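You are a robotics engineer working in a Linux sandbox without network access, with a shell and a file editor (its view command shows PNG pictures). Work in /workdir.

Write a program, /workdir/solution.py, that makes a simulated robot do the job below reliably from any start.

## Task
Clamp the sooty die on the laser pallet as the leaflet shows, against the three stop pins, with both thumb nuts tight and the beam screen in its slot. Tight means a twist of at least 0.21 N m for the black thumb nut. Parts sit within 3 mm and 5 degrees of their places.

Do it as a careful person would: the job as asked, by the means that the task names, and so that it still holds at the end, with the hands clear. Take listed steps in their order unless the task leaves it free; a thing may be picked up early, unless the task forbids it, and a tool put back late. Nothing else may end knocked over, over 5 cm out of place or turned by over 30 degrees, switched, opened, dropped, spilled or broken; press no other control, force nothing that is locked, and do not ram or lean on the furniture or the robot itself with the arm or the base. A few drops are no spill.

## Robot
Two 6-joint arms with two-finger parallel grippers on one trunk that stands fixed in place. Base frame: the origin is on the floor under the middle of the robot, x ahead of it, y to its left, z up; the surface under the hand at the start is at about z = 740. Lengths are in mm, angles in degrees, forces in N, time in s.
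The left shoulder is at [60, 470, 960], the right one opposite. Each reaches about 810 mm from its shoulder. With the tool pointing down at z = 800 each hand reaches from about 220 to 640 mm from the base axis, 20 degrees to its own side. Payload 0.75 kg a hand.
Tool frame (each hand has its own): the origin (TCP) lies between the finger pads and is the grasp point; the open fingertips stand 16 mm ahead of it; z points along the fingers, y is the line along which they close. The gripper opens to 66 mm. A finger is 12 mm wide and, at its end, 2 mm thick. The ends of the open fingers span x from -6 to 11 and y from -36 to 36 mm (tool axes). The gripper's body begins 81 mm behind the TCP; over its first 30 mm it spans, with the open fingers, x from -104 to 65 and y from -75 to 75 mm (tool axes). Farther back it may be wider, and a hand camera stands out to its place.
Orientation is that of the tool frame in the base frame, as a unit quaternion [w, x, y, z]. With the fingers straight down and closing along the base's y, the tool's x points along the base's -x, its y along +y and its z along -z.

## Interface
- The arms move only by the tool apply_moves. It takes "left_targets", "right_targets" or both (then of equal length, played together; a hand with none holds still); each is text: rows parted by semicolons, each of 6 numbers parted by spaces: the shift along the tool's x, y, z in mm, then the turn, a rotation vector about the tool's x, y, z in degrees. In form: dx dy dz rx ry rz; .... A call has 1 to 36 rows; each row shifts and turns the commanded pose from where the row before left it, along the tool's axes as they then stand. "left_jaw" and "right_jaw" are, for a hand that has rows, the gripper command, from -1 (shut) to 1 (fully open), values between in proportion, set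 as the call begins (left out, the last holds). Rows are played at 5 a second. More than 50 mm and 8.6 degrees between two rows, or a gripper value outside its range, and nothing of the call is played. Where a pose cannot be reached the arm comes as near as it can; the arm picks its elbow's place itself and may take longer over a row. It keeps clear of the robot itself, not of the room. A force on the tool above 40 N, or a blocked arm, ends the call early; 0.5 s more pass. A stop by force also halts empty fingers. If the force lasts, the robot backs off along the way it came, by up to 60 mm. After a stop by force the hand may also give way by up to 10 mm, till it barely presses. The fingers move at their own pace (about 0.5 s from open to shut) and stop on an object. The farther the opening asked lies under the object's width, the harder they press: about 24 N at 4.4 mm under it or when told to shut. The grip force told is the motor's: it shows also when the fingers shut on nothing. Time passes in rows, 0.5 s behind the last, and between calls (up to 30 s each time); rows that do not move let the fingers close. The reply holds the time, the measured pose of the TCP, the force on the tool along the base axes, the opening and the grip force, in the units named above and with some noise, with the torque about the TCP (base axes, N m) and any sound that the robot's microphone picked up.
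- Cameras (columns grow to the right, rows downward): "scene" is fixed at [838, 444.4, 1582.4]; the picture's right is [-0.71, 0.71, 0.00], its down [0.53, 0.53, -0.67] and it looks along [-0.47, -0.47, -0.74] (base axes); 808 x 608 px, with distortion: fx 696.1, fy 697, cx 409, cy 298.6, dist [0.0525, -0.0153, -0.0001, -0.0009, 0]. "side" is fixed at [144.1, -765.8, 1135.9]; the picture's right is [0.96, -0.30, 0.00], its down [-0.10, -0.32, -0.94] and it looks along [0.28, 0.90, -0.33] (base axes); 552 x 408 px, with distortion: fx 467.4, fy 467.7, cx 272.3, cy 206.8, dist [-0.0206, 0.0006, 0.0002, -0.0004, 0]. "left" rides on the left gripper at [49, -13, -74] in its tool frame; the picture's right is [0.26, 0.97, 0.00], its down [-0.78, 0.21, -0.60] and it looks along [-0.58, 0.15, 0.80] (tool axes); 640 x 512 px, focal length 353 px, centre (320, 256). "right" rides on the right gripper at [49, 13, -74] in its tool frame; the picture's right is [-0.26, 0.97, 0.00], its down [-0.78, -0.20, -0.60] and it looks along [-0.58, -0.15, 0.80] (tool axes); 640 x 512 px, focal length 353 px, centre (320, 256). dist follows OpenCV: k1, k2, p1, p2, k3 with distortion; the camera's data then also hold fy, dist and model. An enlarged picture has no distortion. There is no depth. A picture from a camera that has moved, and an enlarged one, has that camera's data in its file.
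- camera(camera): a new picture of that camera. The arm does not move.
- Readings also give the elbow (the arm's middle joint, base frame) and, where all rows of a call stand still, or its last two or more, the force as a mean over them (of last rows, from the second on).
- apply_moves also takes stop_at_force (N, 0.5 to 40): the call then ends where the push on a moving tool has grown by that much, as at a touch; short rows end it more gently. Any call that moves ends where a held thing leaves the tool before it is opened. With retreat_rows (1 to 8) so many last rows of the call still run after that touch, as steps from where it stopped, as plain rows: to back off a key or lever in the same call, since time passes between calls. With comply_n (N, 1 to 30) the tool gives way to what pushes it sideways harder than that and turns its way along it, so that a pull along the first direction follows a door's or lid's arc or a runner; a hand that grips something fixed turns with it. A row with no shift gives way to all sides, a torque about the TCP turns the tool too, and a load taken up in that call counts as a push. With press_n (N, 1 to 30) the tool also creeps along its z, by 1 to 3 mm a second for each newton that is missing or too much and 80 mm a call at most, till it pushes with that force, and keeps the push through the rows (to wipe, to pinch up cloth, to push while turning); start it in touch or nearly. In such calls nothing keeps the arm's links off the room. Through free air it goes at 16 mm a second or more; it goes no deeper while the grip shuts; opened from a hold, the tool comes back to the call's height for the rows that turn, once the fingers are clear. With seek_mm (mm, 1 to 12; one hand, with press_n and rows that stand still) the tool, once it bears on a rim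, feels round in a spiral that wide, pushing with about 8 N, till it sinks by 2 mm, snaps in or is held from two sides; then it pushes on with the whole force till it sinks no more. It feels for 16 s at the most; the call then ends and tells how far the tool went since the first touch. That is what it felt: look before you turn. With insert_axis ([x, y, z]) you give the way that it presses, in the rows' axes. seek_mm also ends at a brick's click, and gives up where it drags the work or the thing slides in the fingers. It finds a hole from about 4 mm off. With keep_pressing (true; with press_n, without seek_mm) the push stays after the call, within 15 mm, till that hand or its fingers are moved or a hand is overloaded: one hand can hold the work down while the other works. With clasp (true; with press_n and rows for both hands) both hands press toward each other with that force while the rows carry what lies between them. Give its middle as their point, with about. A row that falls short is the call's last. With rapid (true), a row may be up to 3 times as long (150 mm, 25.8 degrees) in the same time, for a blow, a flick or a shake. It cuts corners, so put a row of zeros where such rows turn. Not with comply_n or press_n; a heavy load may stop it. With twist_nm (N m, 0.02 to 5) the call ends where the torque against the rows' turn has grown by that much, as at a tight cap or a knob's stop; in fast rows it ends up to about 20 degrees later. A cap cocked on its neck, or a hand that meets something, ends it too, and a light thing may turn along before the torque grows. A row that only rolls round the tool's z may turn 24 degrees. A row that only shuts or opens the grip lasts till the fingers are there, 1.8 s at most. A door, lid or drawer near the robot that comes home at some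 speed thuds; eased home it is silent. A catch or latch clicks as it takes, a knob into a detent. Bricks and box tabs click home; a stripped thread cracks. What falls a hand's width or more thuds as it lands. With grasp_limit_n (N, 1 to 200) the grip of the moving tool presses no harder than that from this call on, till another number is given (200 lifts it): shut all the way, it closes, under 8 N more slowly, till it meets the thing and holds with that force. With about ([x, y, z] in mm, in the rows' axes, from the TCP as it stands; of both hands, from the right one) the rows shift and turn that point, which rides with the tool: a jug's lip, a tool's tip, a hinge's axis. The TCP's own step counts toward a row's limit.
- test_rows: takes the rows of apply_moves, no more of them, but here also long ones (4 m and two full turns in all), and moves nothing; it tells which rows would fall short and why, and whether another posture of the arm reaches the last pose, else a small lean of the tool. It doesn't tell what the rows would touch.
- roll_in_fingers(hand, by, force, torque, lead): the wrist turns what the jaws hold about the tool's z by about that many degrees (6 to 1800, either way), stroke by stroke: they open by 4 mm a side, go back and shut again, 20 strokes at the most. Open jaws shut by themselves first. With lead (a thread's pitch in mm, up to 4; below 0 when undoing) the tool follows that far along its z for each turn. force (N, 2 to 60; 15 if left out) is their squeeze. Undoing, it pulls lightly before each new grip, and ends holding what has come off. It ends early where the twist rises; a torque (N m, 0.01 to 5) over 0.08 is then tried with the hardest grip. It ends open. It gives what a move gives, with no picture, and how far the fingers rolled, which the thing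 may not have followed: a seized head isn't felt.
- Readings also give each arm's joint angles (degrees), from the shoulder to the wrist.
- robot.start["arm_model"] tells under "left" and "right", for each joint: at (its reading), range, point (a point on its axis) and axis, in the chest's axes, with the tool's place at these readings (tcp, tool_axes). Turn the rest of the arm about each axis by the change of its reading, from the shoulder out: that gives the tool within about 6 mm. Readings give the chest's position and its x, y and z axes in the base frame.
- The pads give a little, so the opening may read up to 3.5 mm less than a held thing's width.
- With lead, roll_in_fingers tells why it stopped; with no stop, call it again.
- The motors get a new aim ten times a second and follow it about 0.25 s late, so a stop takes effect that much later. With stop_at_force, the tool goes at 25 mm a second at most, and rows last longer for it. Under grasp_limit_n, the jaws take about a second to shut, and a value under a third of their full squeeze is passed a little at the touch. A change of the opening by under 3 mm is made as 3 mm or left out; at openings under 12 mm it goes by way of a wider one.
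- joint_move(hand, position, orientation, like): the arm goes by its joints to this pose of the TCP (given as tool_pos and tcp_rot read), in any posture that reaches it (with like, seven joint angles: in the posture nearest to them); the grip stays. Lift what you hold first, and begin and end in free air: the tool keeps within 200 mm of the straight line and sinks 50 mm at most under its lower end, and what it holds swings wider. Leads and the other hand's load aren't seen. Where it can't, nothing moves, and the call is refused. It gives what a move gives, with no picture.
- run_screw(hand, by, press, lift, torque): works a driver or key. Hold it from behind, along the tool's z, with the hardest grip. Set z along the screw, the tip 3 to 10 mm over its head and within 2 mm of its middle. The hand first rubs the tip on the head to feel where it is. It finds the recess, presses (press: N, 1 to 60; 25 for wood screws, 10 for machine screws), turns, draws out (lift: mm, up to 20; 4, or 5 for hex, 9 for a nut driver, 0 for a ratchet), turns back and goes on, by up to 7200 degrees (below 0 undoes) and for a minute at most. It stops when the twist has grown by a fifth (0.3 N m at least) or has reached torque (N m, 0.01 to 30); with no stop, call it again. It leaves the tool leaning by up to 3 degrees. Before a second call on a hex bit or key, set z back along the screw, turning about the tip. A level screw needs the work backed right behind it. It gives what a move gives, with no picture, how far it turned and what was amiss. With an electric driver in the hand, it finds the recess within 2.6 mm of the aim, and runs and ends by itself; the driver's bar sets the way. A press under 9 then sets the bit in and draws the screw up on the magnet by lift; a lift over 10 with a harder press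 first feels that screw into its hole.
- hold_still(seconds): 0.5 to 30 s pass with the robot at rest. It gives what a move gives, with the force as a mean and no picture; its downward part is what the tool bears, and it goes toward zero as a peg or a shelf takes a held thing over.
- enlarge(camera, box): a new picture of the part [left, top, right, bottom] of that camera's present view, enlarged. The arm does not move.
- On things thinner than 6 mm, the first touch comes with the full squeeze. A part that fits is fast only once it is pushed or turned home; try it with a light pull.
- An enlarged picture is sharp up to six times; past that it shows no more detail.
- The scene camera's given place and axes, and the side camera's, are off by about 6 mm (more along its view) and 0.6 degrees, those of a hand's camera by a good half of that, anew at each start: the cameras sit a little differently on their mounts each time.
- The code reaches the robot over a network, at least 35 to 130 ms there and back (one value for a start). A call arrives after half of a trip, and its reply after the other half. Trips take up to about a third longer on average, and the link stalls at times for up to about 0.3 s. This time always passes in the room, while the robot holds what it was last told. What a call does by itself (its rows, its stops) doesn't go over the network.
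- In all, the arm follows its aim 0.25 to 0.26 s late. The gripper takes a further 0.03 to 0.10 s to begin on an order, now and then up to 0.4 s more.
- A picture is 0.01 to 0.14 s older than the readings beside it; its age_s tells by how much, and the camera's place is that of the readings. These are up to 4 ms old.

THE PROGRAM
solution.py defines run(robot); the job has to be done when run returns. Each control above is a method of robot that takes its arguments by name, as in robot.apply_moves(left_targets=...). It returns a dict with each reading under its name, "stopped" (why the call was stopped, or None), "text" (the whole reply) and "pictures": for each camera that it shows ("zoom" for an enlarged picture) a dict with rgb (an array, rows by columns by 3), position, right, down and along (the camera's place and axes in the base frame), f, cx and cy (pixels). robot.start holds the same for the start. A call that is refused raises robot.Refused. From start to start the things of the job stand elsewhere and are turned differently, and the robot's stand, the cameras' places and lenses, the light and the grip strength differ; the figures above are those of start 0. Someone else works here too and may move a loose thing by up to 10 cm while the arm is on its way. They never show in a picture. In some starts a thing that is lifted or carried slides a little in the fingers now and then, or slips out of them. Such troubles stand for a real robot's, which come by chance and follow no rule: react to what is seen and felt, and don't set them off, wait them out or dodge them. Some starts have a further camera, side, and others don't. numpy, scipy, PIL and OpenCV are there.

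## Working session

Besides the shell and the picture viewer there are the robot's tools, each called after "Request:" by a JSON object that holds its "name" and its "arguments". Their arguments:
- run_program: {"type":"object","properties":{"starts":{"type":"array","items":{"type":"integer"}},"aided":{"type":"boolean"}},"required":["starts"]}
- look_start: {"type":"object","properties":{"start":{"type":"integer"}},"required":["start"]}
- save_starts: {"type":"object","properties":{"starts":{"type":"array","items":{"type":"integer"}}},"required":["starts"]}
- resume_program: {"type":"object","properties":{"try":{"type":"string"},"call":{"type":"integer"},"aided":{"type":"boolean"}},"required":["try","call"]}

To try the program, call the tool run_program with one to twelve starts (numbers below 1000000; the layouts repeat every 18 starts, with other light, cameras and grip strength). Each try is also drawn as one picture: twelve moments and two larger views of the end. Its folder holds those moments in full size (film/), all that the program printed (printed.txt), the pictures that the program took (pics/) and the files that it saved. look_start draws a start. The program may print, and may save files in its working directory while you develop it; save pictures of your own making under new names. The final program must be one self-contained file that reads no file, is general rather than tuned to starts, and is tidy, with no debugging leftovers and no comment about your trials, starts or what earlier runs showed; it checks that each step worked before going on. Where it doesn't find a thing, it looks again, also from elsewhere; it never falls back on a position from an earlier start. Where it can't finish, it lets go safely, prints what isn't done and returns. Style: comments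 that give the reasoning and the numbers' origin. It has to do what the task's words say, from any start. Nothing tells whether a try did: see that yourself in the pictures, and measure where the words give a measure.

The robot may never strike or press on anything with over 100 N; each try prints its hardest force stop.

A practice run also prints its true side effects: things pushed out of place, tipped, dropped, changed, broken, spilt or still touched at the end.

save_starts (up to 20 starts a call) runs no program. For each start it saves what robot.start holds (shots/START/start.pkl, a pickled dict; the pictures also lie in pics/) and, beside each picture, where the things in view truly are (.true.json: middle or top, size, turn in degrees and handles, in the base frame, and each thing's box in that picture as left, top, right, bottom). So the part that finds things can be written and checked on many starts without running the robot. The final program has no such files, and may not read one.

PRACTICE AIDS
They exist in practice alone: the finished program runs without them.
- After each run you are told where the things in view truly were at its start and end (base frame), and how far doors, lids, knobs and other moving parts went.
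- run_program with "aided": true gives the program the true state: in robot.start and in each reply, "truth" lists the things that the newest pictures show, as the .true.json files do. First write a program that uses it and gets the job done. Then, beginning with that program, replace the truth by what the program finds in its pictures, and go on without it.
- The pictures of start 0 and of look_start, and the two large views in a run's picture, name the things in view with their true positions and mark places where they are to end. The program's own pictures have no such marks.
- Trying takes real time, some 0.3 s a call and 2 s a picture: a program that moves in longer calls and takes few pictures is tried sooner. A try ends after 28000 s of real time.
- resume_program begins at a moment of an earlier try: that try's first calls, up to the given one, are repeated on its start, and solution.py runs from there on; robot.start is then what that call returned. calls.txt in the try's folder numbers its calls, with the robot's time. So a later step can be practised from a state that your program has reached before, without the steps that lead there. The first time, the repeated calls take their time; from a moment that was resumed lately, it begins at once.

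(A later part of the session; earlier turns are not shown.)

```bash
cd /workdir; awk '$1>=2127 && $1<=2500' runs/016_start2/notes.txt | grep -vE "snap|fit " | cut -c1-170 | head -90; echo; awk '$1>=2600' runs/016_start15/notes.txt | grep -vE "fit " | cut -c1-170
```

```text
 2127  177 SWEEP left 21 [ 0.12 69.92 61.66] True
 2138  178 calibrate left 0.99 234 [ 0.01  0.51 -0.06  0.01 -0.23  0.02] [0.66 0.68 0.43 0.11 0.11 0.1 ]
 2141  178 measure thumb nut 0.70 393 [-0.12  0.46  0.39  0.11  0.38  0.  ] [-0.31 69.72 62.06]
 2143  178 settle left [0.7  0.86 0.71] 0.37 [ 0.24  0.08  0.01 -0.38 -0.07  0.31]
 2154  178 stroke 150.00 62.06  [-11.    8.4  -0.7] [-0.21, -0.29, 0.08] 28.00 [ 0.15 69.81 66.94] [-0.06 -0.37  0.54  0.26 -0.5  -0.02]
 2160  178 measure thumb nut 0.83 458 [-0.83 -0.14 -0.58 -0.1   0.18 -0.  ] [-0.71 69.78 60.96]
 2161  179 settle left [-0.24  1.23 -4.48] 0.39 [ 0.14 -0.22 -0.41 -0.22  0.33  0.13]
 2162  179 settle left [-0.75 -0.33  2.84] 0.29 [-0.    0.5  -0.42 -0.22  0.12  0.05]
 2163  179 settle left [-0.72  0.27  2.15] 0.37 [-0.02  0.54 -0.64 -0.05  0.21 -0.36]
 2174  179 stroke 150.00 60.96  [-10.6  10.1   0.3] [-0.03, -0.16, 0.08] 26.20 [ 0.95 71.33 67.94] [-0.24 -0.51  0.41  0.25 -0.22  0.1 ]
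 2180  179 measure thumb nut 0.80 438 [-0.7  -0.16  0.15 -0.06  0.18 -0.  ] [-0.58 69.77 60.59]
 2182  179 settle left [ 0.5  -0.08 -0.29] 0.12 [ 0.07 -0.18  0.31 -0.12 -0.12  0.13]
 2190  179 stroke 150.00 60.59  [-10.5   7.3   0.9] [-0.14, -0.18, 0.07] 27.60 [ 0.33 70.77 63.76] [-0.09 -0.18  0.47  0.07 -0.45  0.21]
 2197  179 measure thumb nut 0.81 439 [-0.68 -0.22 -0.15 -0.15  0.12 -0.  ] [-0.56 69.7  59.92]
 2198  179 settle left [-1.63  1.33 -0.12] 0.26 [-0.03  0.51 -1.01 -0.01  0.29  0.06]
 2199  179 settle left [-1.86  1.16 -1.02] 0.51 [-0.06  0.09 -0.36 -0.02 -0.22 -0.28]
 2200  179 settle left [-0.62  0.03 -0.42] 0.37 [ 0.02  0.27 -0.59 -0.15  0.39 -0.35]
 2209  179 stroke 150.00 59.92  [-10.4   8.3   0.5] [-0.18, -0.3, 0.1] 28.00 [ 0.71 71.34 62.84] [-0.21 -0.29  0.76  0.23 -0.65 -0.23]
 2217  180 measure thumb nut 0.79 426 [-0.64  0.17 -0.07 -0.15  0.11  0.  ] [-0.52 70.09 59.33]
 2218  180 settle left [-0.92  1.44 -4.55] 0.38 [ 0.05 -0.07 -0.73 -0.06  0.43  0.01]
 2220  180 settle left [-1.32  2.18 -4.44] 0.58 [ 0.04 -0.05 -0.75  0.03  0.22 -0.11]
 2221  180 settle left [-1.85  2.18 -4.75] 0.63 [ 0.04  0.   -0.9  -0.07  0.27 -0.11]
 2234  180 stroke 150.00 59.33  [-11.3   8.4   2.3] [0.03, -0.3, 0.05] 26.20 [ 0.61 71.29 61.36] [-0.11  0.08  0.18  0.04 -0.29 -0.05]
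 2242  181 measure thumb nut 0.83 447 [-0.73  0.01  0.04 -0.11  0.13  0.  ] [-0.61 69.93 58.85]
 2243  181 settle left [-2.05  2.17 -6.76] 0.75 [-0.03 -0.09 -1.11  0.09  0.53  0.13]
 2244  181 settle left [-2.18  1.21 -5.18] 0.62 [ 0.   -0.13 -0.7  -0.22  0.26 -0.11]
 2245  181 settle left [-2.16  1.22 -4.87] 0.54 [-0.03 -0.04 -0.83 -0.12  0.34 -0.06]
 2257  181 stroke 150.00 58.85  [-10.4   7.6   0.1] [-0.06, -0.29, 0.07] 27.60 [ 0.52 72.08 59.  ] [-0.06  0.27  0.14 -0.29 -0.19  0.13]
 2264  181 measure thumb nut 0.78 414 [-1.29  0.37 -0.   -0.11  0.15  0.  ] [-1.17 70.29 58.32]
 2265  181 settle left [-2.35  3.44 -8.05] 1.00 [ 0.06 -0.17 -1.2  -0.02  0.4   0.1 ]
 2266  181 settle left [-0.73  1.13  0.07] 0.22 [ 0.03  0.22 -0.4  -0.02 -0.02  0.07]
 2267  181 settle left [-1.04  1.24 -1.63] 0.32 [-0.01  0.11 -0.52  0.03  0.09  0.01]
 2282  181 stroke 150.00 58.32  [-9.9  8.2  1.8] [-0.08, -0.31, 0.08] 26.20 [ 1.91 74.86 60.07] [-0.43 -0.12  0.61 -0.09 -0.4  -0.14]
 2290  182 measure thumb nut 0.79 425 [-1.14  0.53  0.29 -0.08  0.22 -0.  ] [-1.03 70.45 58.09]
 2292  182 settle left [-1.41  0.94 -5.  ] 0.29 [-0.03  0.11 -1.16 -0.    0.84 -0.  ]
 2293  182 settle left [-2.13  1.99 -5.01] 0.47 [-0.01  0.22 -1.37 -0.01  0.68 -0.09]
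 2294  182 settle left [-2.23  2.11 -5.3 ] 0.57 [-0.03  0.12 -1.24  0.04  0.54 -0.1 ]
 2304  182 stroke 150.00 58.09  [-6.1  5.2 -0.5] [-0.13, -0.27, 0.05] 26.20 [ 1.13 73.95 55.11] [-0.23 -0.11  1.49 -0.25 -1.47 -0.27]
 2311  182 measure thumb nut 0.78 416 [-1.53  0.88 -0.33 -0.08  0.16 -0.  ] [-1.42 70.8  57.24]
 2313  182 settle left [-3.65  2.9  -9.47] 1.01 [-0.01 -0.01 -1.77 -0.17  0.86  0.15]
 2315  182 settle left [-3.29  3.94 -8.85] 1.04 [-0.02  0.06 -1.81  0.14  0.7  -0.16]
 2316  183 settle left [-2.24  3.13 -4.84] 0.89 [-0.02 -0.01 -0.91  0.17  0.02 -0.16]
 2328  183 stroke 150.00 57.24  [-6.7  5.1 -1.5] [-0.13, -0.21, 0.08] 26.20 [ 1.21 74.73 56.49] [-0.34 -0.3   1.43 -0.11 -1.3  -0.22]
 2335  183 measure thumb nut 0.73 385 [-1.63  0.87  0.17 -0.15  0.19  0.  ] [-1.51 70.8  56.88]
 2338  183 settle left [-3.54  3.32 -8.12] 1.04 [ 0.01 -0.01 -1.52 -0.13  0.49 -0.05]
 2339  183 settle left [-2.79  3.5  -7.51] 0.83 [ 0.02  0.16 -1.74  0.04  0.75 -0.08]
 2340  183 settle left [-2.58  3.13 -6.2 ] 0.93 [-0.01 -0.06 -1.07  0.07  0.19 -0.05]
 2352  183 stroke 150.00 56.88  [-4.5  3.6  0.5] [-0.26, -0.26, 0.12] 26.20 [ 0.8  75.17 54.01] [-0.3  -0.31  1.84 -0.25 -1.66  0.02]
 2358  184 measure thumb nut 0.75 382 [-1.81  1.13 -0.08 -0.16  0.15 -0.  ] [-1.69 71.06 56.28]
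 2360  184 settle left [-3.86  4.27 -8.32] 1.14 [ 0.03  0.15 -1.87 -0.08  0.57 -0.27]
 2361  184 settle left [-2.91  4.39 -7.1 ] 1.04 [ 0.03  0.16 -1.68  0.13  0.48 -0.06]
 2362  184 settle left [-2.9   3.47 -5.2 ] 0.93 [-0.01  0.15 -1.29  0.07  0.2  -0.04]
 2376  184 stroke 150.00 56.28  [-6.9  6.1 -0.2] [-0.02, -0.19, 0.1] 26.20 [-0.37 75.81 52.98] [-0.32 -0.24  1.81 -0.1  -1.39 -0.  ]
 2383  185 measure thumb nut 0.75 381 [-3.15  1.95  0.26 -0.09  0.21 -0.  ] [-3.03 71.88 56.02]
 2385  185 settle left [-2.88  3.76 -8.55] 0.67 [ 0.07  0.42 -2.45 -0.05  1.42  0.04]
 2388  185 settle left [-3.69  4.54 -6.15] 0.98 [ 0.04  0.48 -2.1  -0.03  0.64 -0.02]
 2390  185 settle left [-3.5   4.38 -8.46] 0.82 [ 0.08  0.53 -2.64 -0.11  1.35  0.06]
 2405  185 stroke 150.00 56.02  [-4.3  2.7  0. ] [0.01, -0.08, 0.15] 26.20 [-2.18 77.46 51.61] [-0.3  -0.36  2.25 -0.23 -1.63 -0.03]
 2415  185 measure thumb nut 0.79 407 [-4.95  3.32 -0.31 -0.15  0.15 -0.  ] [-4.83 73.25 55.19]
 2417  185 settle left [-1.45  7.46 -6.73] 0.93 [ 0.37  0.66 -2.57  0.08  1.01  0.01]
 2419  185 settle left [-2.55  5.5  -4.22] 1.04 [ 0.14  0.46 -1.71  0.11  0.24  0.13]
 2421  185 settle left [-3.    4.28 -7.63] 1.08 [ 0.06  0.01 -1.48  0.01  0.4   0.05]
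 2437  186 stroke 150.00 55.19  [-2.5  0.8  1.2] [0.0, 0.02, 0.44] 28.30 [-4.83 75.81 51.36] [-0.2  -0.09  1.67  0.27 -1.54  1.23]
 2450  186 measure thumb nut 0.13 40 [-0.34 -0.84 -7.32 -0.53 -0.08  0.  ] [-0.22 69.09 47.35]
 2453  186 settle left [-4.24  3.72 -6.99] 1.09 [-0.11  0.36 -2.04  0.14  0.64  0.02]
 2456  186 settle left [-3.98  3.5  -7.31] 1.10 [-0.01  0.22 -1.81 -0.13  0.56  0.16]
 2458  186 settle left [-3.94  3.49 -7.39] 0.98 [-0.08  0.34 -2.08  0.1   0.8  -0.  ]
 2476  186 stroke 150.00 54.67  [-9.8  6.9  7.8] [0.0, -0.01, 0.35] 28.30 [-5.73 73.07 51.21] [ 0.07 -0.65  2.69  0.45 -1.06  0.62]
 2485  186 TROUBLE the left arm was stopped: stopped in row 18 (left hand): the arm was blocked; the commanded pose is now the measured one
 2491  187 SWEEP left 21 [ 0.12 69.92 54.15] True
 2498  188 calibrate left 0.85 253 [-2.5  -6.32  0.41  0.23 -0.16  1.12] [0.34 0.36 0.33 0.1  0.1  0.08]

 2600  233 stroke 90.00 57.38  [-11.3   8.4   1.7] [0.06, -0.09, 0.09] 26.10 [  0.77 -69.07  67.95] [ 0.12 -0.1  -0.81 -0.57  0.44  1.13]
 2609  233 measure thumb nut 0.84 401 [-0.1  -0.78  0.24  0.09  0.11  0.  ] [ -0.12 -70.64  57.31]
 2609  233 snap 134 thumb nut
 2610  233 settle left [ 1.95 -2.36  6.32] 0.73 [ 0.1  -0.14  1.53 -0.76 -0.7   0.58]
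 2612  233 settle left [ 2.04 -3.97  6.44] 1.15 [ 0.09  0.15  0.87 -0.58  0.29  0.39]
 2613  233 settle left [ 1.32 -1.73  4.98] 0.57 [ 0.05  0.    0.95 -0.43 -0.42  0.28]
 2626  233 stroke 90.00 57.31  [-13.1   8.2   2.2] [0.06, 0.01, 0.05] 25.80 [  0.59 -71.    69.73] [ 0.23 -0.2  -0.87 -0.41  0.31  1.26]
 2634  233 measure thumb nut 0.82 394 [-0.01 -0.86  0.04  0.08  0.08 -0.  ] [ -0.03 -70.73  57.03]
 2634  233 snap 135 thumb nut
 2635  233 settle left [ 1.89 -3.41  7.95] 0.85 [ 0.03  0.09  1.28 -0.57 -0.36  0.55]
 2636  233 settle left [ 1.99 -3.01  7.64] 0.94 [ 0.05  0.08  1.25 -0.53 -0.4   0.31]
 2638  233 settle left [ 2.2  -3.94  8.39] 0.95 [ 0.05  0.03  1.47 -0.66 -0.36  0.65]
 2641  234 TROUBLE the fingers did not get the thumb nut
 2641  234 SWEEP left 13 [ -0.02 -69.86  56.99] False
 2645  234 calibrate left 0.99 79 [ 0.06  0.36  0.06 -0.1   0.01 -0.01] [0.31 0.45 0.48 0.1  0.1  0.07]
 2648  235 measure thumb nut 0.85 415 [-0.1  -0.49 -0.17  0.07  0.14 -0.  ] [ -0.12 -70.35  56.82]
 2648  235 snap 136 thumb nut
 2651  235 settle left [ 2.34 -4.25  5.12] 0.86 [ 0.05 -0.52  1.99 -0.76 -0.53  0.62]
 2652  235 settle left [ 2.53 -3.24  5.01] 0.88 [ 0.09 -0.26  1.39 -0.48 -0.2   0.31]
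 2653  235 settle left [ 2.26 -3.94  6.21] 0.87 [ 0.01 -0.22  1.5  -0.41 -0.29  0.41]
 2657  235 TROUBLE the fingers did not get the thumb nut
 2658  235 SWEEP left 13 [ -0.02 -69.86  56.99] False
 2662  235 calibrate left 1.00 84 [ 0.01  0.14  0.02 -0.04  0.   -0.  ] [0.28 0.39 0.47 0.1  0.1  0.06]
 2665  236 measure thumb nut 0.85 418 [-0.13 -0.51 -0.05  0.08  0.19 -0.  ] [ -0.15 -70.37  56.94]
 2665  236 snap 137 thumb nut
 2668  236 settle left [ 3.02 -3.9   8.01] 1.15 [ 0.09 -0.3   2.06 -0.72 -0.7   0.42]
 2669  236 settle left [ 1.77 -3.93  7.73] 1.08 [ 0.03  0.11  1.19 -0.61 -0.17  0.35]
 2671  236 settle left [ 2.75 -4.72 10.67] 1.11 [ 0.04 -0.01  1.96 -0.74 -0.62  0.77]
 2675  236 TROUBLE the fingers did not get the thumb nut
 2675  236 GIVE UP a thumb nut does not get tight
```

```bash
cd /workdir; ls runs/016_start2 | grep -v jpg | head -30; wc runs/016_start2/calls.txt; sed -n '850,870p' runs/016_start2/calls.txt | cut -c1-300; grep -c . runs/016_start2/printed.txt; grep CHECKPOINT runs/016_start*/notes.txt | awk '{print $1,$5,$6}' | awk -F'[/ ]' '{a[$2]=a[$2]" "$4} END{for(k in a) print k,a[k]}' | sort
```

```text
calls.txt
film
film.png
notes.txt
pics
printed.txt
solution.py
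state0031.pkl
state0099.pkl
state0144.pkl
state0184.pkl
state0241.pkl
state0403.pkl
state0438.pkl
state0467.pkl
state0528.pkl
state0572.pkl
state0616.pkl
state0645.pkl
state0681.pkl
state0763.pkl
state0913.pkl
state0939.pkl
  985  3940 22974 runs/016_start2/calls.txt
850 1511.7 s apply_moves
851 1511.8 s enlarge
852 1513.8 s apply_moves
853 1515.2 s apply_moves
854 1516.6 s apply_moves
855 1518.1 s apply_moves
856 1519.3 s apply_moves
857 1524.0 s apply_moves
858 1525.2 s apply_moves
859 1530.7 s apply_moves
860 1530.8 s enlarge
861 1532.7 s apply_moves
862 1534.2 s apply_moves
863 1535.6 s apply_moves
864 1537.0 s apply_moves
865 1538.2 s apply_moves
866 1542.9 s apply_moves
867 1543.9 s apply_moves
868 1549.4 s apply_moves
869 1549.5 s enlarge
870 1551.5 s apply_moves
3
016_start0  31 93 129 160 203 385 579 609 644 681 725 757 784 860 950 976
016_start1  31 90 126 169 204 240 462 498 533 576 615 645 697 770
016_start11  31 126 159 215 251 429
016_start12  31 91 123 183 234 272 386 665 727 790 836 875 921 1012 1169 1213
016_start13  31 96 129 160 196 240 409 458 521 561 602 636 672 741 903 928
016_start15  31 93 127 159 214 286 700 739 790 861 901 935 982
016_start17  31 94 151 208 376 442 530 565 623 668 707 742 776 876 970 1004
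016_start2  31 99 144 184 241 403 438 467 528 572 616 645 681 763 913 939
016_start3  34 99 143 177 256 297 365 398 435 473 516 552 587 654 793 817
016_start4  31 92 120 180 220 467
016_start7  31 91 123 154 189 235 687 720 764 809 852 886 943 1012 1218 1492
016_start8  34 94 122 152 192 289 487 521 550 592 637 670 700 779 864 886
```

```bash
cd /workdir; awk '$1>=617 && $1<=1047' runs/016_start0/notes.txt | grep -vE "snap|fit " | cut -c1-150 | head -150
```

```text
  617   74 MOVE left rest bar 1.76 the rest bar at (0, 24) on the pallet [-68.84 359.01 -21.62] [  -0.65   21.54  129.46   32.99   37.37 -133.43] [ 55
  628   75 calibrate left 0.77 565 [-0.59  0.27 -0.48 -0.02  0.08  0.11] [0.77 0.78 0.61 0.15 0.19 0.14]
  630   76 measure rest bar 0.93 222 [-0.27  0.44  0.12  0.25 -1.4  -0.19] [-69.33 358.86 -21.5 ]
  633   76 settle left [-1.64 -0.78 -0.98] 0.27 [-0.15 -0.07 -0.22 -0.06  0.11  0.18]
  634   76 settle left [-1.35 -0.28 -0.88] 0.18 [-0.05 -0.08 -0.17 -0.04  0.07  0.08]
  640   77 measure rest bar 0.89 253 [-0.14  0.13  0.67  0.02 -0.45 -0.1 ] [-69.49 358.76 -20.95]
  640   77 settle left [-2.18  0.46 -1.71] 0.55 [ 0.09 -0.34 -0.03  0.17 -0.21  0.06]
  642   77 settle left [ 2.19 -0.86  2.34] 0.65 [-0.12  0.46 -0.01 -0.26  0.16  0.21]
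  643   77 settle left [-1.02  0.71 -0.9 ] 0.40 [ 0.17 -0.24  0.09  0.14 -0.28  0.2 ]
  645   77 settle left [ 0.75 -0.11  1.27] 0.34 [ 0.03  0.19  0.08  0.   -0.17 -0.38]
  648   77 shut 11.30 [ 1.05  0.46 -0.13]
  661   77 calibrate left 0.86 264 [ 0.01  0.52 -0.08  0.05 -0.14 -0.13] [0.59 0.58 0.47 0.12 0.12 0.12]
  664   78 measure rest bar 0.87 92 [ 0.7  -0.07 -0.54  1.18  0.67  0.49] [ 0.98 23.51 44.23]
  668   78 settle left [-1.17 -0.22 -1.16] 0.34 [-0.11 -0.19  0.2  -0.3  -0.26  0.31]
  671   78 settle left [-0.35 -0.86 -0.46] 0.10 [-0.1  -0.15  0.18  0.   -0.1  -0.17]
  673   78 settle left [-0.48 -0.56 -0.48] 0.31 [-0.02 -0.13  0.24 -0.39 -0.17  0.11]
  674   78 settle left [-0.67 -0.04 -1.58] 0.22 [ 0.01 -0.15  0.02 -0.23  0.09  0.13]
  676   78 settle left [-0.24  0.47 -0.84] 0.26 [-0.05 -0.12  0.03  0.1  -0.15  0.03]
  677   78 down 6.00 [1.34 0.39 5.63] [-1.8  4.7  1.6]
  678   78 down 4.00 [1.17 0.09 4.13] [-1.9  2.3  0.4]
  679   78 down 2.00 [ 2.06 -0.27  2.63] [ 0.6 -1.7  2.5]
  681   78 down 1.50 [ 1.17 -0.18  2.14] [ 2.8 -5.1 -0.7]
  683   78 down 1.50 [ 0.74 -0.2   2.06] [ 7.  -6.2 -4.3]
  685   78 down 1.30 [0.36 0.46 2.55] [-1.5  5.6 -0.2]
  686   78 down 1.30 [0.22 0.41 2.53] [-4.   5.6  1.2]
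  688   78 down 1.30 [-0.03  0.41  2.55] [-2.7  6.5  0. ]
  689   78 down -0.50 [0.17 0.57 1.66] [-1.7  6.9  0.9]
  691   78 down -3.00 [-0.09 -0.07  0.07] [-1.3  4.   2.7]
  693   78 down -5.50 [ 0.23 -0.41 -0.13] [-2.9  4.4  7.6]
  710   79 calibrate left 0.93 580 [ 0.01  0.05  0.01 -0.06 -0.04  0.06] [0.53 0.54 0.46 0.12 0.12 0.12]
  713   80 measure rest bar 0.77 134 [-0.36 -0.02 -0.02  1.68  1.35 -0.42] [-0.36 23.98  5.48]
  713   80 PLACED rest bar the rest bar at (0, 24) on the pallet [-0.36 -0.02 -0.02  1.68  1.35 -0.42]
  713   80 CHECKPOINT 203 364.70
  713   80 MOVE left rest bar 0.72 the rest bar at (0, -24) on the pallet [ 30.21 306.84  -9.62] [ 17.63  25.41 113.79   4.01  29.86 -13.39] [54.4  55
  719   81 calibrate left 0.94 231 [-0.37 -0.39 -0.71 -0.26  0.26 -0.1 ] [0.56 0.55 0.45 0.12 0.11 0.1 ]
  721   81 measure rest bar 0.89 161 [-0.29 -0.07 -1.27 -0.24 -0.46  0.04] [ 30.51 306.77 -10.89]
  724   82 settle left [-1.25 -0.13  0.29] 0.09 [-0.05  0.23 -0.34 -0.07  0.18  0.04]
  729   83 measure rest bar 0.75 153 [-0.2   0.09 -0.42 -0.18 -0.46 -0.04] [ 30.63 306.6  -10.04]
  729   83 settle left [ 0.2  -0.49  0.43] 0.17 [-0.04  0.08 -0.05 -0.08  0.13  0.09]
  731   83 shut 11.30 [ 4.92 -1.16 -0.28]
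  741   83 calibrate left 0.82 264 [ 0.13  0.45  0.2  -0.01 -0.26 -0.04] [0.55 0.52 0.45 0.11 0.12 0.11]
  744   84 measure rest bar 0.96 156 [-0.34  0.05  0.3   0.03  1.02  0.21] [  0.84 -24.94  46.53]
  748   84 settle left [-0.32 -0.87 -0.96] 0.10 [-0.09 -0.15  0.09  0.09  0.1  -0.12]
  749   84 settle left [-1.32  0.36 -1.04] 0.33 [-0.05 -0.11  0.05 -0.18 -0.23  0.11]
  751   84 settle left [-0.23 -0.69 -0.58] 0.23 [-0.05 -0.01 -0.12  0.03  0.3   0.03]
  752   84 settle left [-0.76 -0.16 -0.5 ] 0.16 [-0.02 -0.01 -0.05 -0.17  0.03  0.09]
  753   84 settle left [-0.56 -0.45  0.2 ] 0.24 [-0.02 -0.04  0.14 -0.18 -0.16 -0.08]
  757   84 down 6.00 [ 1.34 -0.07  5.2 ] [-1.9  4.2 -0.1]
  759   84 down 4.00 [1.33 0.12 4.4 ] [-3.4  5.   1. ]
  760   84 down 2.00 [1.64 0.53 1.92] [-3.8  6.1  1. ]
  761   84 down 1.50 [0.51 0.05 1.05] [  7.  -10.9  -4.3]
  763   84 down 1.50 [0.76 0.29 1.49] [  9.  -11.2  -3.9]
  766   84 down 1.30 [-2.01 -1.17  4.6 ] [-5.7  8.9  3.2]
  768   84 down 1.30 [-1.91 -1.27  4.78] [-6.9 10.   2.4]
  770   85 down 1.30 [-1.89 -1.27  4.64] [-6.8 10.8  2.5]
  772   85 down -0.50 [-1.85 -1.36  4.58] [-6.9  9.5  4.8]
  773   85 down -3.00 [ 0.1  -3.01  3.7 ] [ 2.6 -4.7 12.9]
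  780   85 calibrate left 0.80 203 [ 0.57 -0.2  -0.09  0.02 -0.25 -0.01] [0.22 0.21 0.21 0.08 0.11 0.07]
  783   86 measure rest bar 0.86 140 [-0.13  0.01 -0.17 -0.21 -0.1  -0.27] [ -1.   -23.82  39.09]
  787   86 settle left [ 0.87 -0.28 -0.24] 0.15 [ 0.1  -0.09  0.13 -0.12  0.1   0.11]
  789   86 settle left [-0.97  0.86  0.13] 0.26 [-0.04  0.08 -0.11 -0.05 -0.22  0.09]
  790   86 settle left [-0.45 -0.85  0.03] 0.27 [-0.06  0.11 -0.23  0.02  0.35 -0.19]
  792   86 settle left [-0.51  0.34  0.29] 0.11 [-0.04  0.07 -0.08  0.02 -0.11 -0.08]
  793   86 settle left [-0.79  0.09  0.51] 0.15 [-0.01  0.12 -0.1  -0.16 -0.07  0.03]
  797   86 down 6.00 [ 2.06 -0.08  6.85] [ 1.2 -1.6  0.9]
  798   86 down 4.00 [1.41 0.62 3.32] [-5.9 10.1  1.2]
  799   86 down 2.00 [ 2.18 -0.11  2.01] [-4.3  6.5  1. ]
  801   86 down 1.50 [1.01 0.01 0.72] [  6.6 -10.1  -3.5]
  802   86 down 1.50 [0.52 0.51 1.72] [  8.3 -11.7  -2.9]
  804   86 down 1.30 [-1.95 -0.76  3.73] [-7.   9.6  1.5]
  806   86 down 1.30 [-2.12 -0.72  3.88] [-6.2  8.8  1.9]
  808   86 down 1.30 [-1.98 -1.3   3.68] [-8.1  9.8  2.1]
  810   86 down -0.50 [-1.56 -1.65  3.72] [-8.3 10.7  3. ]
  811   86 down -3.00 [-1.46 -1.65  3.91] [-4.8  5.3  4.6]
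  816   87 calibrate left 0.83 226 [ 0.17 -0.01  0.03 -0.01 -0.18  0.  ] [0.17 0.16 0.17 0.07 0.1  0.06]
  820   88 measure rest bar 0.85 137 [ 0.04  0.03 -0.12 -0.16  0.02  0.02] [ -0.67 -24.08  41.92]
  824   88 settle left [ 0.04 -0.81  0.77] 0.19 [-0.02 -0.06  0.29 -0.1  -0.21 -0.08]
  825   88 settle left [-0.63  0.49 -1.19] 0.24 [ 0.01 -0.03 -0.15 -0.12  0.1   0.2 ]
  827   88 settle left [ 0.14  0.19 -0.42] 0.18 [ 0.03 -0.07  0.05 -0.03 -0.01  0.21]
  828   88 down 6.00 [ 2.71 -0.03  6.54] [-0.1  1.6  1.2]
  829   88 down 4.00 [2.15 0.75 3.7 ] [-4.3  7.5  1.4]
  831   88 down 2.00 [ 2.6  -0.7   3.42] [ 1.3 -3.1  0.6]
  832   88 down 1.50 [ 0.15 -0.5   1.08] [  6.6 -10.4  -2.6]
  833   88 down 1.50 [ 0.23 -0.41  0.85] [ 5.7 -8.5 -4.5]
  835   88 down 1.30 [-1.6  -1.34  3.58] [-6.3  9.6  1.6]
  836   88 down 1.30 [-2.03 -1.85  3.62] [-5.7  7.9  3.6]
  838   88 down 1.30 [-1.86 -2.26  3.75] [-6.7  9.2  1.6]
  840   88 down -0.50 [-1.72 -2.14  3.81] [-6.7  7.9  2.8]
  842   88 down -3.00 [-1.52 -2.24  3.71] [-7.   7.4  6.6]
  849   89 calibrate left 0.84 230 [-0.14 -0.09  0.06  0.   -0.14  0.01] [0.15 0.14 0.14 0.06 0.1  0.05]
  853   90 measure rest bar 0.85 138 [-0.02 -0.   -0.02 -0.03  0.09  0.01] [ -0.38 -24.07  41.56]
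  857   90 settle left [-1.44 -0.35 -0.5 ] 0.07 [-0.15  0.05 -0.2   0.08  0.07 -0.3 ]
  859   90 settle left [-0.23 -0.35  0.3 ] 0.16 [ 0.02  0.02  0.04 -0.18  0.    0.16]
  860   90 down 6.00 [1.5  0.16 5.75] [-2.1  2.3  0.4]
  861   90 down 4.00 [ 2.16 -0.07  4.5 ] [0.8 0.7 1.4]
  862   90 down 2.00 [1.87 0.04 3.01] [-6.2  9.5  3.2]
  864   90 down 1.50 [ 2.04 -0.1   3.4 ] [ 4.  -5.1 -3.4]
  866   90 down 1.50 [ 1.92 -0.41  3.37] [ 7.3 -8.7 -2.8]
  867   90 down 1.30 [-1.62 -1.34  3.54] [-6.2 10.5  2.6]
  868   90 down 1.30 [-1.65 -1.49  3.7 ] [-7.2 10.6  1.6]
  870   90 down 1.30 [-1.26 -1.59  4.  ] [-7.1 10.2  2.3]
  871   90 down -0.50 [-1.16 -1.59  3.99] [-4.9  8.4  3.1]
  872   90 down -3.00 [-0.9  -1.85  3.94] [-5.9  7.   6.6]
  878   90 calibrate left 0.80 229 [ 0.22 -0.2  -0.14  0.01 -0.18  0.01] [0.13 0.11 0.12 0.05 0.09 0.04]
  881   91 measure rest bar 0.87 141 [ 0.03  0.02 -0.1  -0.14  0.12 -0.04] [  0.83 -24.57  43.58]
  886   92 settle left [ 0.02  0.02 -0.99] 0.08 [ 0.   -0.07 -0.08  0.03  0.17  0.02]
  887   92 down 6.00 [ 2.41 -0.08  6.2 ] [-3.6  5.   0. ]
  888   92 down 4.00 [ 2.31 -0.14  3.6 ] [ 0.  -0.2  0.7]
  889   92 down 2.00 [ 2.69 -0.15  2.96] [ 1.4 -2.4  3. ]
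  890   92 down 1.50 [ 2.67 -0.06  3.03] [ 5.  -5.5 -2.4]
  892   92 down 1.50 [0.31 0.39 1.39] [  9.  -11.4  -3.2]
  893   92 down 1.30 [-1.52 -0.18  3.47] [-6.4  9.8  1.9]
  896   92 down 1.30 [-1.48 -0.73  3.51] [-8.  10.6  3. ]
  898   92 down 1.30 [-1.52 -0.83  3.93] [-8.1 10.6  2.2]
  899   92 down -0.50 [-0.9  -1.53  3.86] [-6.8  7.5  4.9]
  901   92 down -3.00 [-0.8  -1.69  3.76] [-1.3  0.3  7.1]
  906   92 calibrate left 0.82 216 [ 0.1   0.15  0.04 -0.01 -0.11 -0.02] [0.13 0.12 0.12 0.05 0.09 0.04]
  908   93 measure rest bar 0.93 150 [-0.15 -0.06  0.19  0.38  0.21  0.18] [ -0.82 -24.07  40.2 ]
  913   93 settle left [ 0.34 -0.97  0.05] 0.35 [ 0.05 -0.08  0.19 -0.23  0.12  0.43]
  914   93 settle left [1.21 0.31 0.22] 0.29 [ 0.04 -0.11  0.23  0.22 -0.19 -0.22]
  916   93 settle left [-1.12 -0.21 -1.7 ] 0.23 [-0.02 -0.07 -0.17 -0.21  0.23  0.04]
  918   93 settle left [ 0.34  0.2  -0.26] 0.09 [ 0.02 -0.03 -0.01  0.07  0.03 -0.11]
  919   93 down 6.00 [2.07 0.75 5.58] [-2.5  5.   1. ]
  920   93 down 4.00 [1.89 1.17 3.94] [-4.5  4.9  2.3]
  922   93 down 2.00 [2.08 1.07 3.9 ] [-2.7  3.8  2.6]
  923   93 down 1.50 [ 1.07 -0.41  3.08] [ 5.1 -6.4 -3.1]
  925   93 down 1.50 [ 1.12 -0.14  2.82] [  8.5 -12.3  -4. ]
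  926   93 down 1.30 [-2.49 -0.85  3.86] [-6.1  9.5  0.7]
  928   93 down 1.30 [-2.26 -1.21  3.66] [-7.7  9.7  2.8]
  929   93 down 1.30 [-2.19 -0.95  3.87] [-7.2  9.3  1.1]
  931   93 down -0.50 [-1.2  -1.64  3.86] [-8.4 10.9  3.1]
  933   93 down -3.00 [-0.86 -1.77  3.82] [-8.7 11.3  6. ]
  937   93 TROUBLE the rest bar at (0, -24) on the pallet does not go in
  938   94 MOVE left rest bar 0.23 the rest bar at (0, -24) on the pallet [ -0.41 -23.51  43.46] [54.76 51.63 51.65 -8.83 69.47 56.18] [54.74 54.65 53
  944   94 calibrate left 0.80 231 [ 0.24  0.09  0.26 -0.02 -0.14 -0.  ] [0.17 0.16 0.16 0.05 0.09 0.05]
  946   95 measure rest bar 0.90 147 [-0.01  0.   -0.    0.03  0.02 -0.01] [ -0.25 -24.7   45.5 ]
  950   95 settle left [-0.93  1.21 -0.24] 0.34 [ 0.09  0.15 -0.28 -0.32 -0.02  0.26]
  951   95 settle left [-0.37  0.11  0.4 ] 0.21 [-0.01  0.03  0.05 -0.06 -0.18 -0.14]
  953   95 down 6.00 [ 1.94 -0.77  6.  ] [ 1.5 -1.5  1.4]
  954   95 down 4.00 [ 1.83 -0.58  3.4 ] [-0.7 -0.7  1.6]
  955   95 down 2.00 [ 2.2  -0.64  3.16] [ 0.7 -1.6  4.4]
  957   95 down 1.50 [ 0.8  -0.35  1.26] [ 6.4 -9.8 -3.2]
  959   95 down 1.50 [0.68 0.25 1.14] [  8.8 -12.4  -4.8]
  960   95 down 1.30 [-2.22 -1.57  3.68] [-6.3  9.5  3.2]
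  962   95 down 1.30 [-2.31 -1.42  3.73] [-6.9  9.   3.5]
  963   95 down 1.30 [-1.74 -2.07  4.07] [-7.6  9.6  2.4]
  964   95 down -0.50 [-1.51 -2.27  4.1 ] [-7.4  9.3  4.6]
  966   95 down -3.00 [-0.76 -2.64  3.95] [-3.8  4.1  6.5]
  972   95 calibrate left 0.82 213 [-0.01 -0.09 -0.11 -0.01 -0.14 -0.02] [0.15 0.14 0.14 0.05 0.08 0.04]
  974   96 measure rest bar 0.89 145 [-0.04 -0.01  0.02  0.09  0.21  0.04] [ -0.09 -23.42  38.66]
```

```bash
cd /workdir; cat > st.py <<'E'
import sys,re,glob,collections
runs=sys.argv[1:]
for r in runs:
    L=open(r+'/notes.txt').read().split('\n'); out=[]; cur=None; prev=None
    for l in L:
        w=l.split()
        if len(w)<3: continue
        if w[2]=='MOVE':
            m=re.match(r'.*MOVE (\w)\w+ (stop|rest|heel|strap|thumb|beam|die)',l); cur=[m[1].upper()+{'stop':'pin','rest':'bar','heel':'post','strap':'strap','thumb':'nut','beam':'scr','die':'die'}[m[2]],0,'']; out.append(cur); prev=None
            m=re.search(r'at \((\S+), (\S+)\)',l)
            if m is None or abs(float(m[1]))>60 or abs(float(m[2]))>110: cur[0]+='*'
        elif w[2]=='down':
            z=float(w[3])
            if prev is None or z>prev+1: cur[1]+=1
            prev=z
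        elif w[2]=='PLACED': cur[2]+='-' if ' None ' in l and '*' not in cur[0] else ''
        elif w[2]=='TROUBLE' and cur: cur[2]+='!'
    print(r.split('_')[-1],' '.join('%s%d%s'%tuple(c) for c in out))
E
python st.py runs/016_start{0,1,2,3,4,7,8,11,12,13,15,17}; for s in 0 1 2 3 4 7 8 11 12 13 15 17; do echo "s$s: $(grep 'PLACED die' runs/016_start$s/notes.txt | sed 's/.*\[//' | awk '{printf "(%s %s) ",$1,$2}')"; done
```

```text
start0 Lpin1 Lpin1 Lpin1 Lbar1 Lbar6! Lbar3 Rdie3- Ldie1- Ldie1- Ldie1- Ldie1 Lpost1 Lpost1 Lstrap1 Rstrap1 Lnut1 Lnut1 Rscr0! Rscr1
start1 Lpin1 Lpin1 Lpin2 Lbar1 Lbar1 Ldie5! Ldie0! Ldie1- Ldie1- Ldie1 Lpost1 Lpost1 Lstrap1 Rstrap1 Lnut1 Lnut0! Lnut0! Lnut1!!
start2 Lpin1 Lpin2 Lpin*0! Lpin1 Lbar2 Lbar*1 Lbar*1 Rbar5 Rdie1 Lpost1 Lpost*1 Rpost1 Rstrap1 Rstrap2 Lnut1 Rnut1! Rscr1
start3 Lpin1 Lpin2 Lpin1 Lbar3 Lbar1 Rdie*1 Ldie1 Lpost1 Lpost1 Lstrap1 Rstrap1 Lnut1 Lnut1 Rscr0! Rscr1- Lscr0! Lscr6! Lscr0! Lscr0! Lscr0! Lscr0! Lscr0! Lscr0!
start4 Lpin1 Lpin1 Lpin*1 Lpin1 Lbar1 Lbar6! Lbar6 Rdie*1 Ldie1- Ldie1- Ldie1- Ldie1- Ldie1- Ldie1- Ldie1- Ldie2- Ldie1- Ldie1- Ldie1- Ldie1- Ldie1- Ldie1- Ldie1-
start7 Lpin1 Lpin1 Lpin1 Lbar1 Lbar0! Lbar1 Rdie*0! Rdie*1 Ldie1- Ldie1- Ldie1- Ldie1- Ldie1- Ldie1- Ldie1- Ldie2- Ldie1- Ldie1- Ldie2 Lpost1 Lpost2 Lstrap1 Rstrap1 Lnut1 Lnut*1 Lnut1 Rscr0! Rscr2
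start8 Lpin1 Lpin1 Lpin1 Lbar1 Lbar0! Lbar*1! Lbar*1 Lbar1 Rdie*1 Ldie1- Ldie1- Ldie1- Ldie1- Ldie1 Lpost1 Lpost1 Lstrap1 Lstrap1 Lnut1 Lnut1 Lscr0! Lscr5- Lscr0! Lscr1
start11 Lpin1 Lpin1 Lpin*1 Lpin1 Lbar1 Lbar6! Lbar2 Rdie1- Ldie1- Ldie1- Ldie1- Ldie1- Ldie1- Ldie1- Ldie1- Ldie1- Ldie1- Ldie1- Ldie1- Ldie1- Ldie1- Ldie1- Ldie1-
start12 Lpin1 Lpin1 Lpin*1 Lpin1 Lbar2 Lbar1 Rdie*1 Ldie1- Ldie2 Lpost0!! Lpost1 Lpost*1 Rpost1 Rstrap*1 Lstrap1 Rstrap1 Lnut1 Rnut0! Rnut1 Rscr*0! Rscr*0 Lscr1!!!
start13 Lpin1 Lpin1 Lpin1 Lbar1 Lbar0! Lbar1 Rdie*1 Rdie1- Ldie1- Ldie1- Ldie1 Lpost2 Lpost*1 Rpost1 Lstrap1 Rstrap1 Lnut1 Lnut1!! Rscr0! Rscr0! Rscr5! Rscr0! Rscr0! Rscr0! Rscr0! Rscr0! Rscr0! Rscr0! Rscr0! Rscr0! Rscr0! Rscr0! Rscr0! Rscr0! Rscr*0! Rscr*0! Rscr*0!
start15 Lpin1 Lpin1 Lpin1 Lbar2 Lbar3 Rdie*1 Ldie1- Ldie1- Ldie1- Ldie1- Ldie1- Ldie1- Ldie1- Ldie1- Ldie1- Ldie1- Ldie1 Lpost1 Lpost2 Lstrap*1 Lstrap1 Rstrap1 Lnut1 Lnut2!!!
start17 Lpin1 Lpin*1 Rpin1 Lpin*0! Lpin2 Lbar6! Lbar2 Lbar*1 Rbar1 Rdie4 Lpost1 Lpost*1 Rpost1 Rstrap1 Rstrap1 Lnut1 Rnut1
s0: (2.04 -2.05) (1.94 -0.45) (2.13 -0.35) (2.15 -1.2) (1.41 -0.72) 
s1: (-1.12 -2.36) (1.05 -1.84) (0.59 -1.48) 
s2: (0.66 -1.51) 
s3: (1.6 -0.31) (-0.82 -1.12) 
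s4: (-1. 0.53) (0.31 -1.72) (0.55 -1.63) (0.57 -1.81) (1.11 -1.5) (0.71 -1.71) (0.8 -2.18) (0.76 -2.02) (1.02 -1.95) (0.7 -1.86) (0.12 -2.14) (1.08 -1.99) (1.04 -1.77) (1.05 -1.99) (-0.16 -2.) (0.83 -1.88) 
s7: (-1.63 -0.62) (1.26 -1.7) (0.73 -1.9) (0.59 -1.9) (0.71 -2.02) (-0.02 -2.11) (0.24 -2.1) (1.17 -1.62) (0.31 -1.68) (-0.61 -2.16) (0.83 -1.93) (0.08 -1.46) 
s8: (0.03 0.94) (0.37 -1.87) (-0.85 -1.9) (-0.59 -1.93) (0.22 -1.8) (0.59 -1.12) 
s11: (1.85 -2.01) (1.85 -1.67) (1.93 -1.3) (1.12 -1.7) (1.48 -1.64) (2.19 -1.05) (2.21 -1.89) (0.92 -1.84) (1.39 -2.02) (1.95 -1.08) (1.27 -1.44) (0.63 -2.09) (1.47 -1.98) (1.17 -2.) (1.41 -2.11) (1.14 -1.81) 
s12: (0.74 -1.43) (2.94 -0.56) (1.24 -0.97) 
s13: (-0.16 0.73) (2.11 -1.58) (-0.23 -1.76) (-0.48 -2.07) (0.69 -1.3) 
s15: (0.59 0.5) (1.42 -1.29) (1.62 -1.5) (1.16 -1.68) (1.32 -1.42) (0.83 -1.9) (1.65 -1.17) (1.07 -1.62) (0.21 -2.) (1. -1.68) (0.27 -2.17) (0.76 -1.48) 
s17: (0.53 -0.98) 
```

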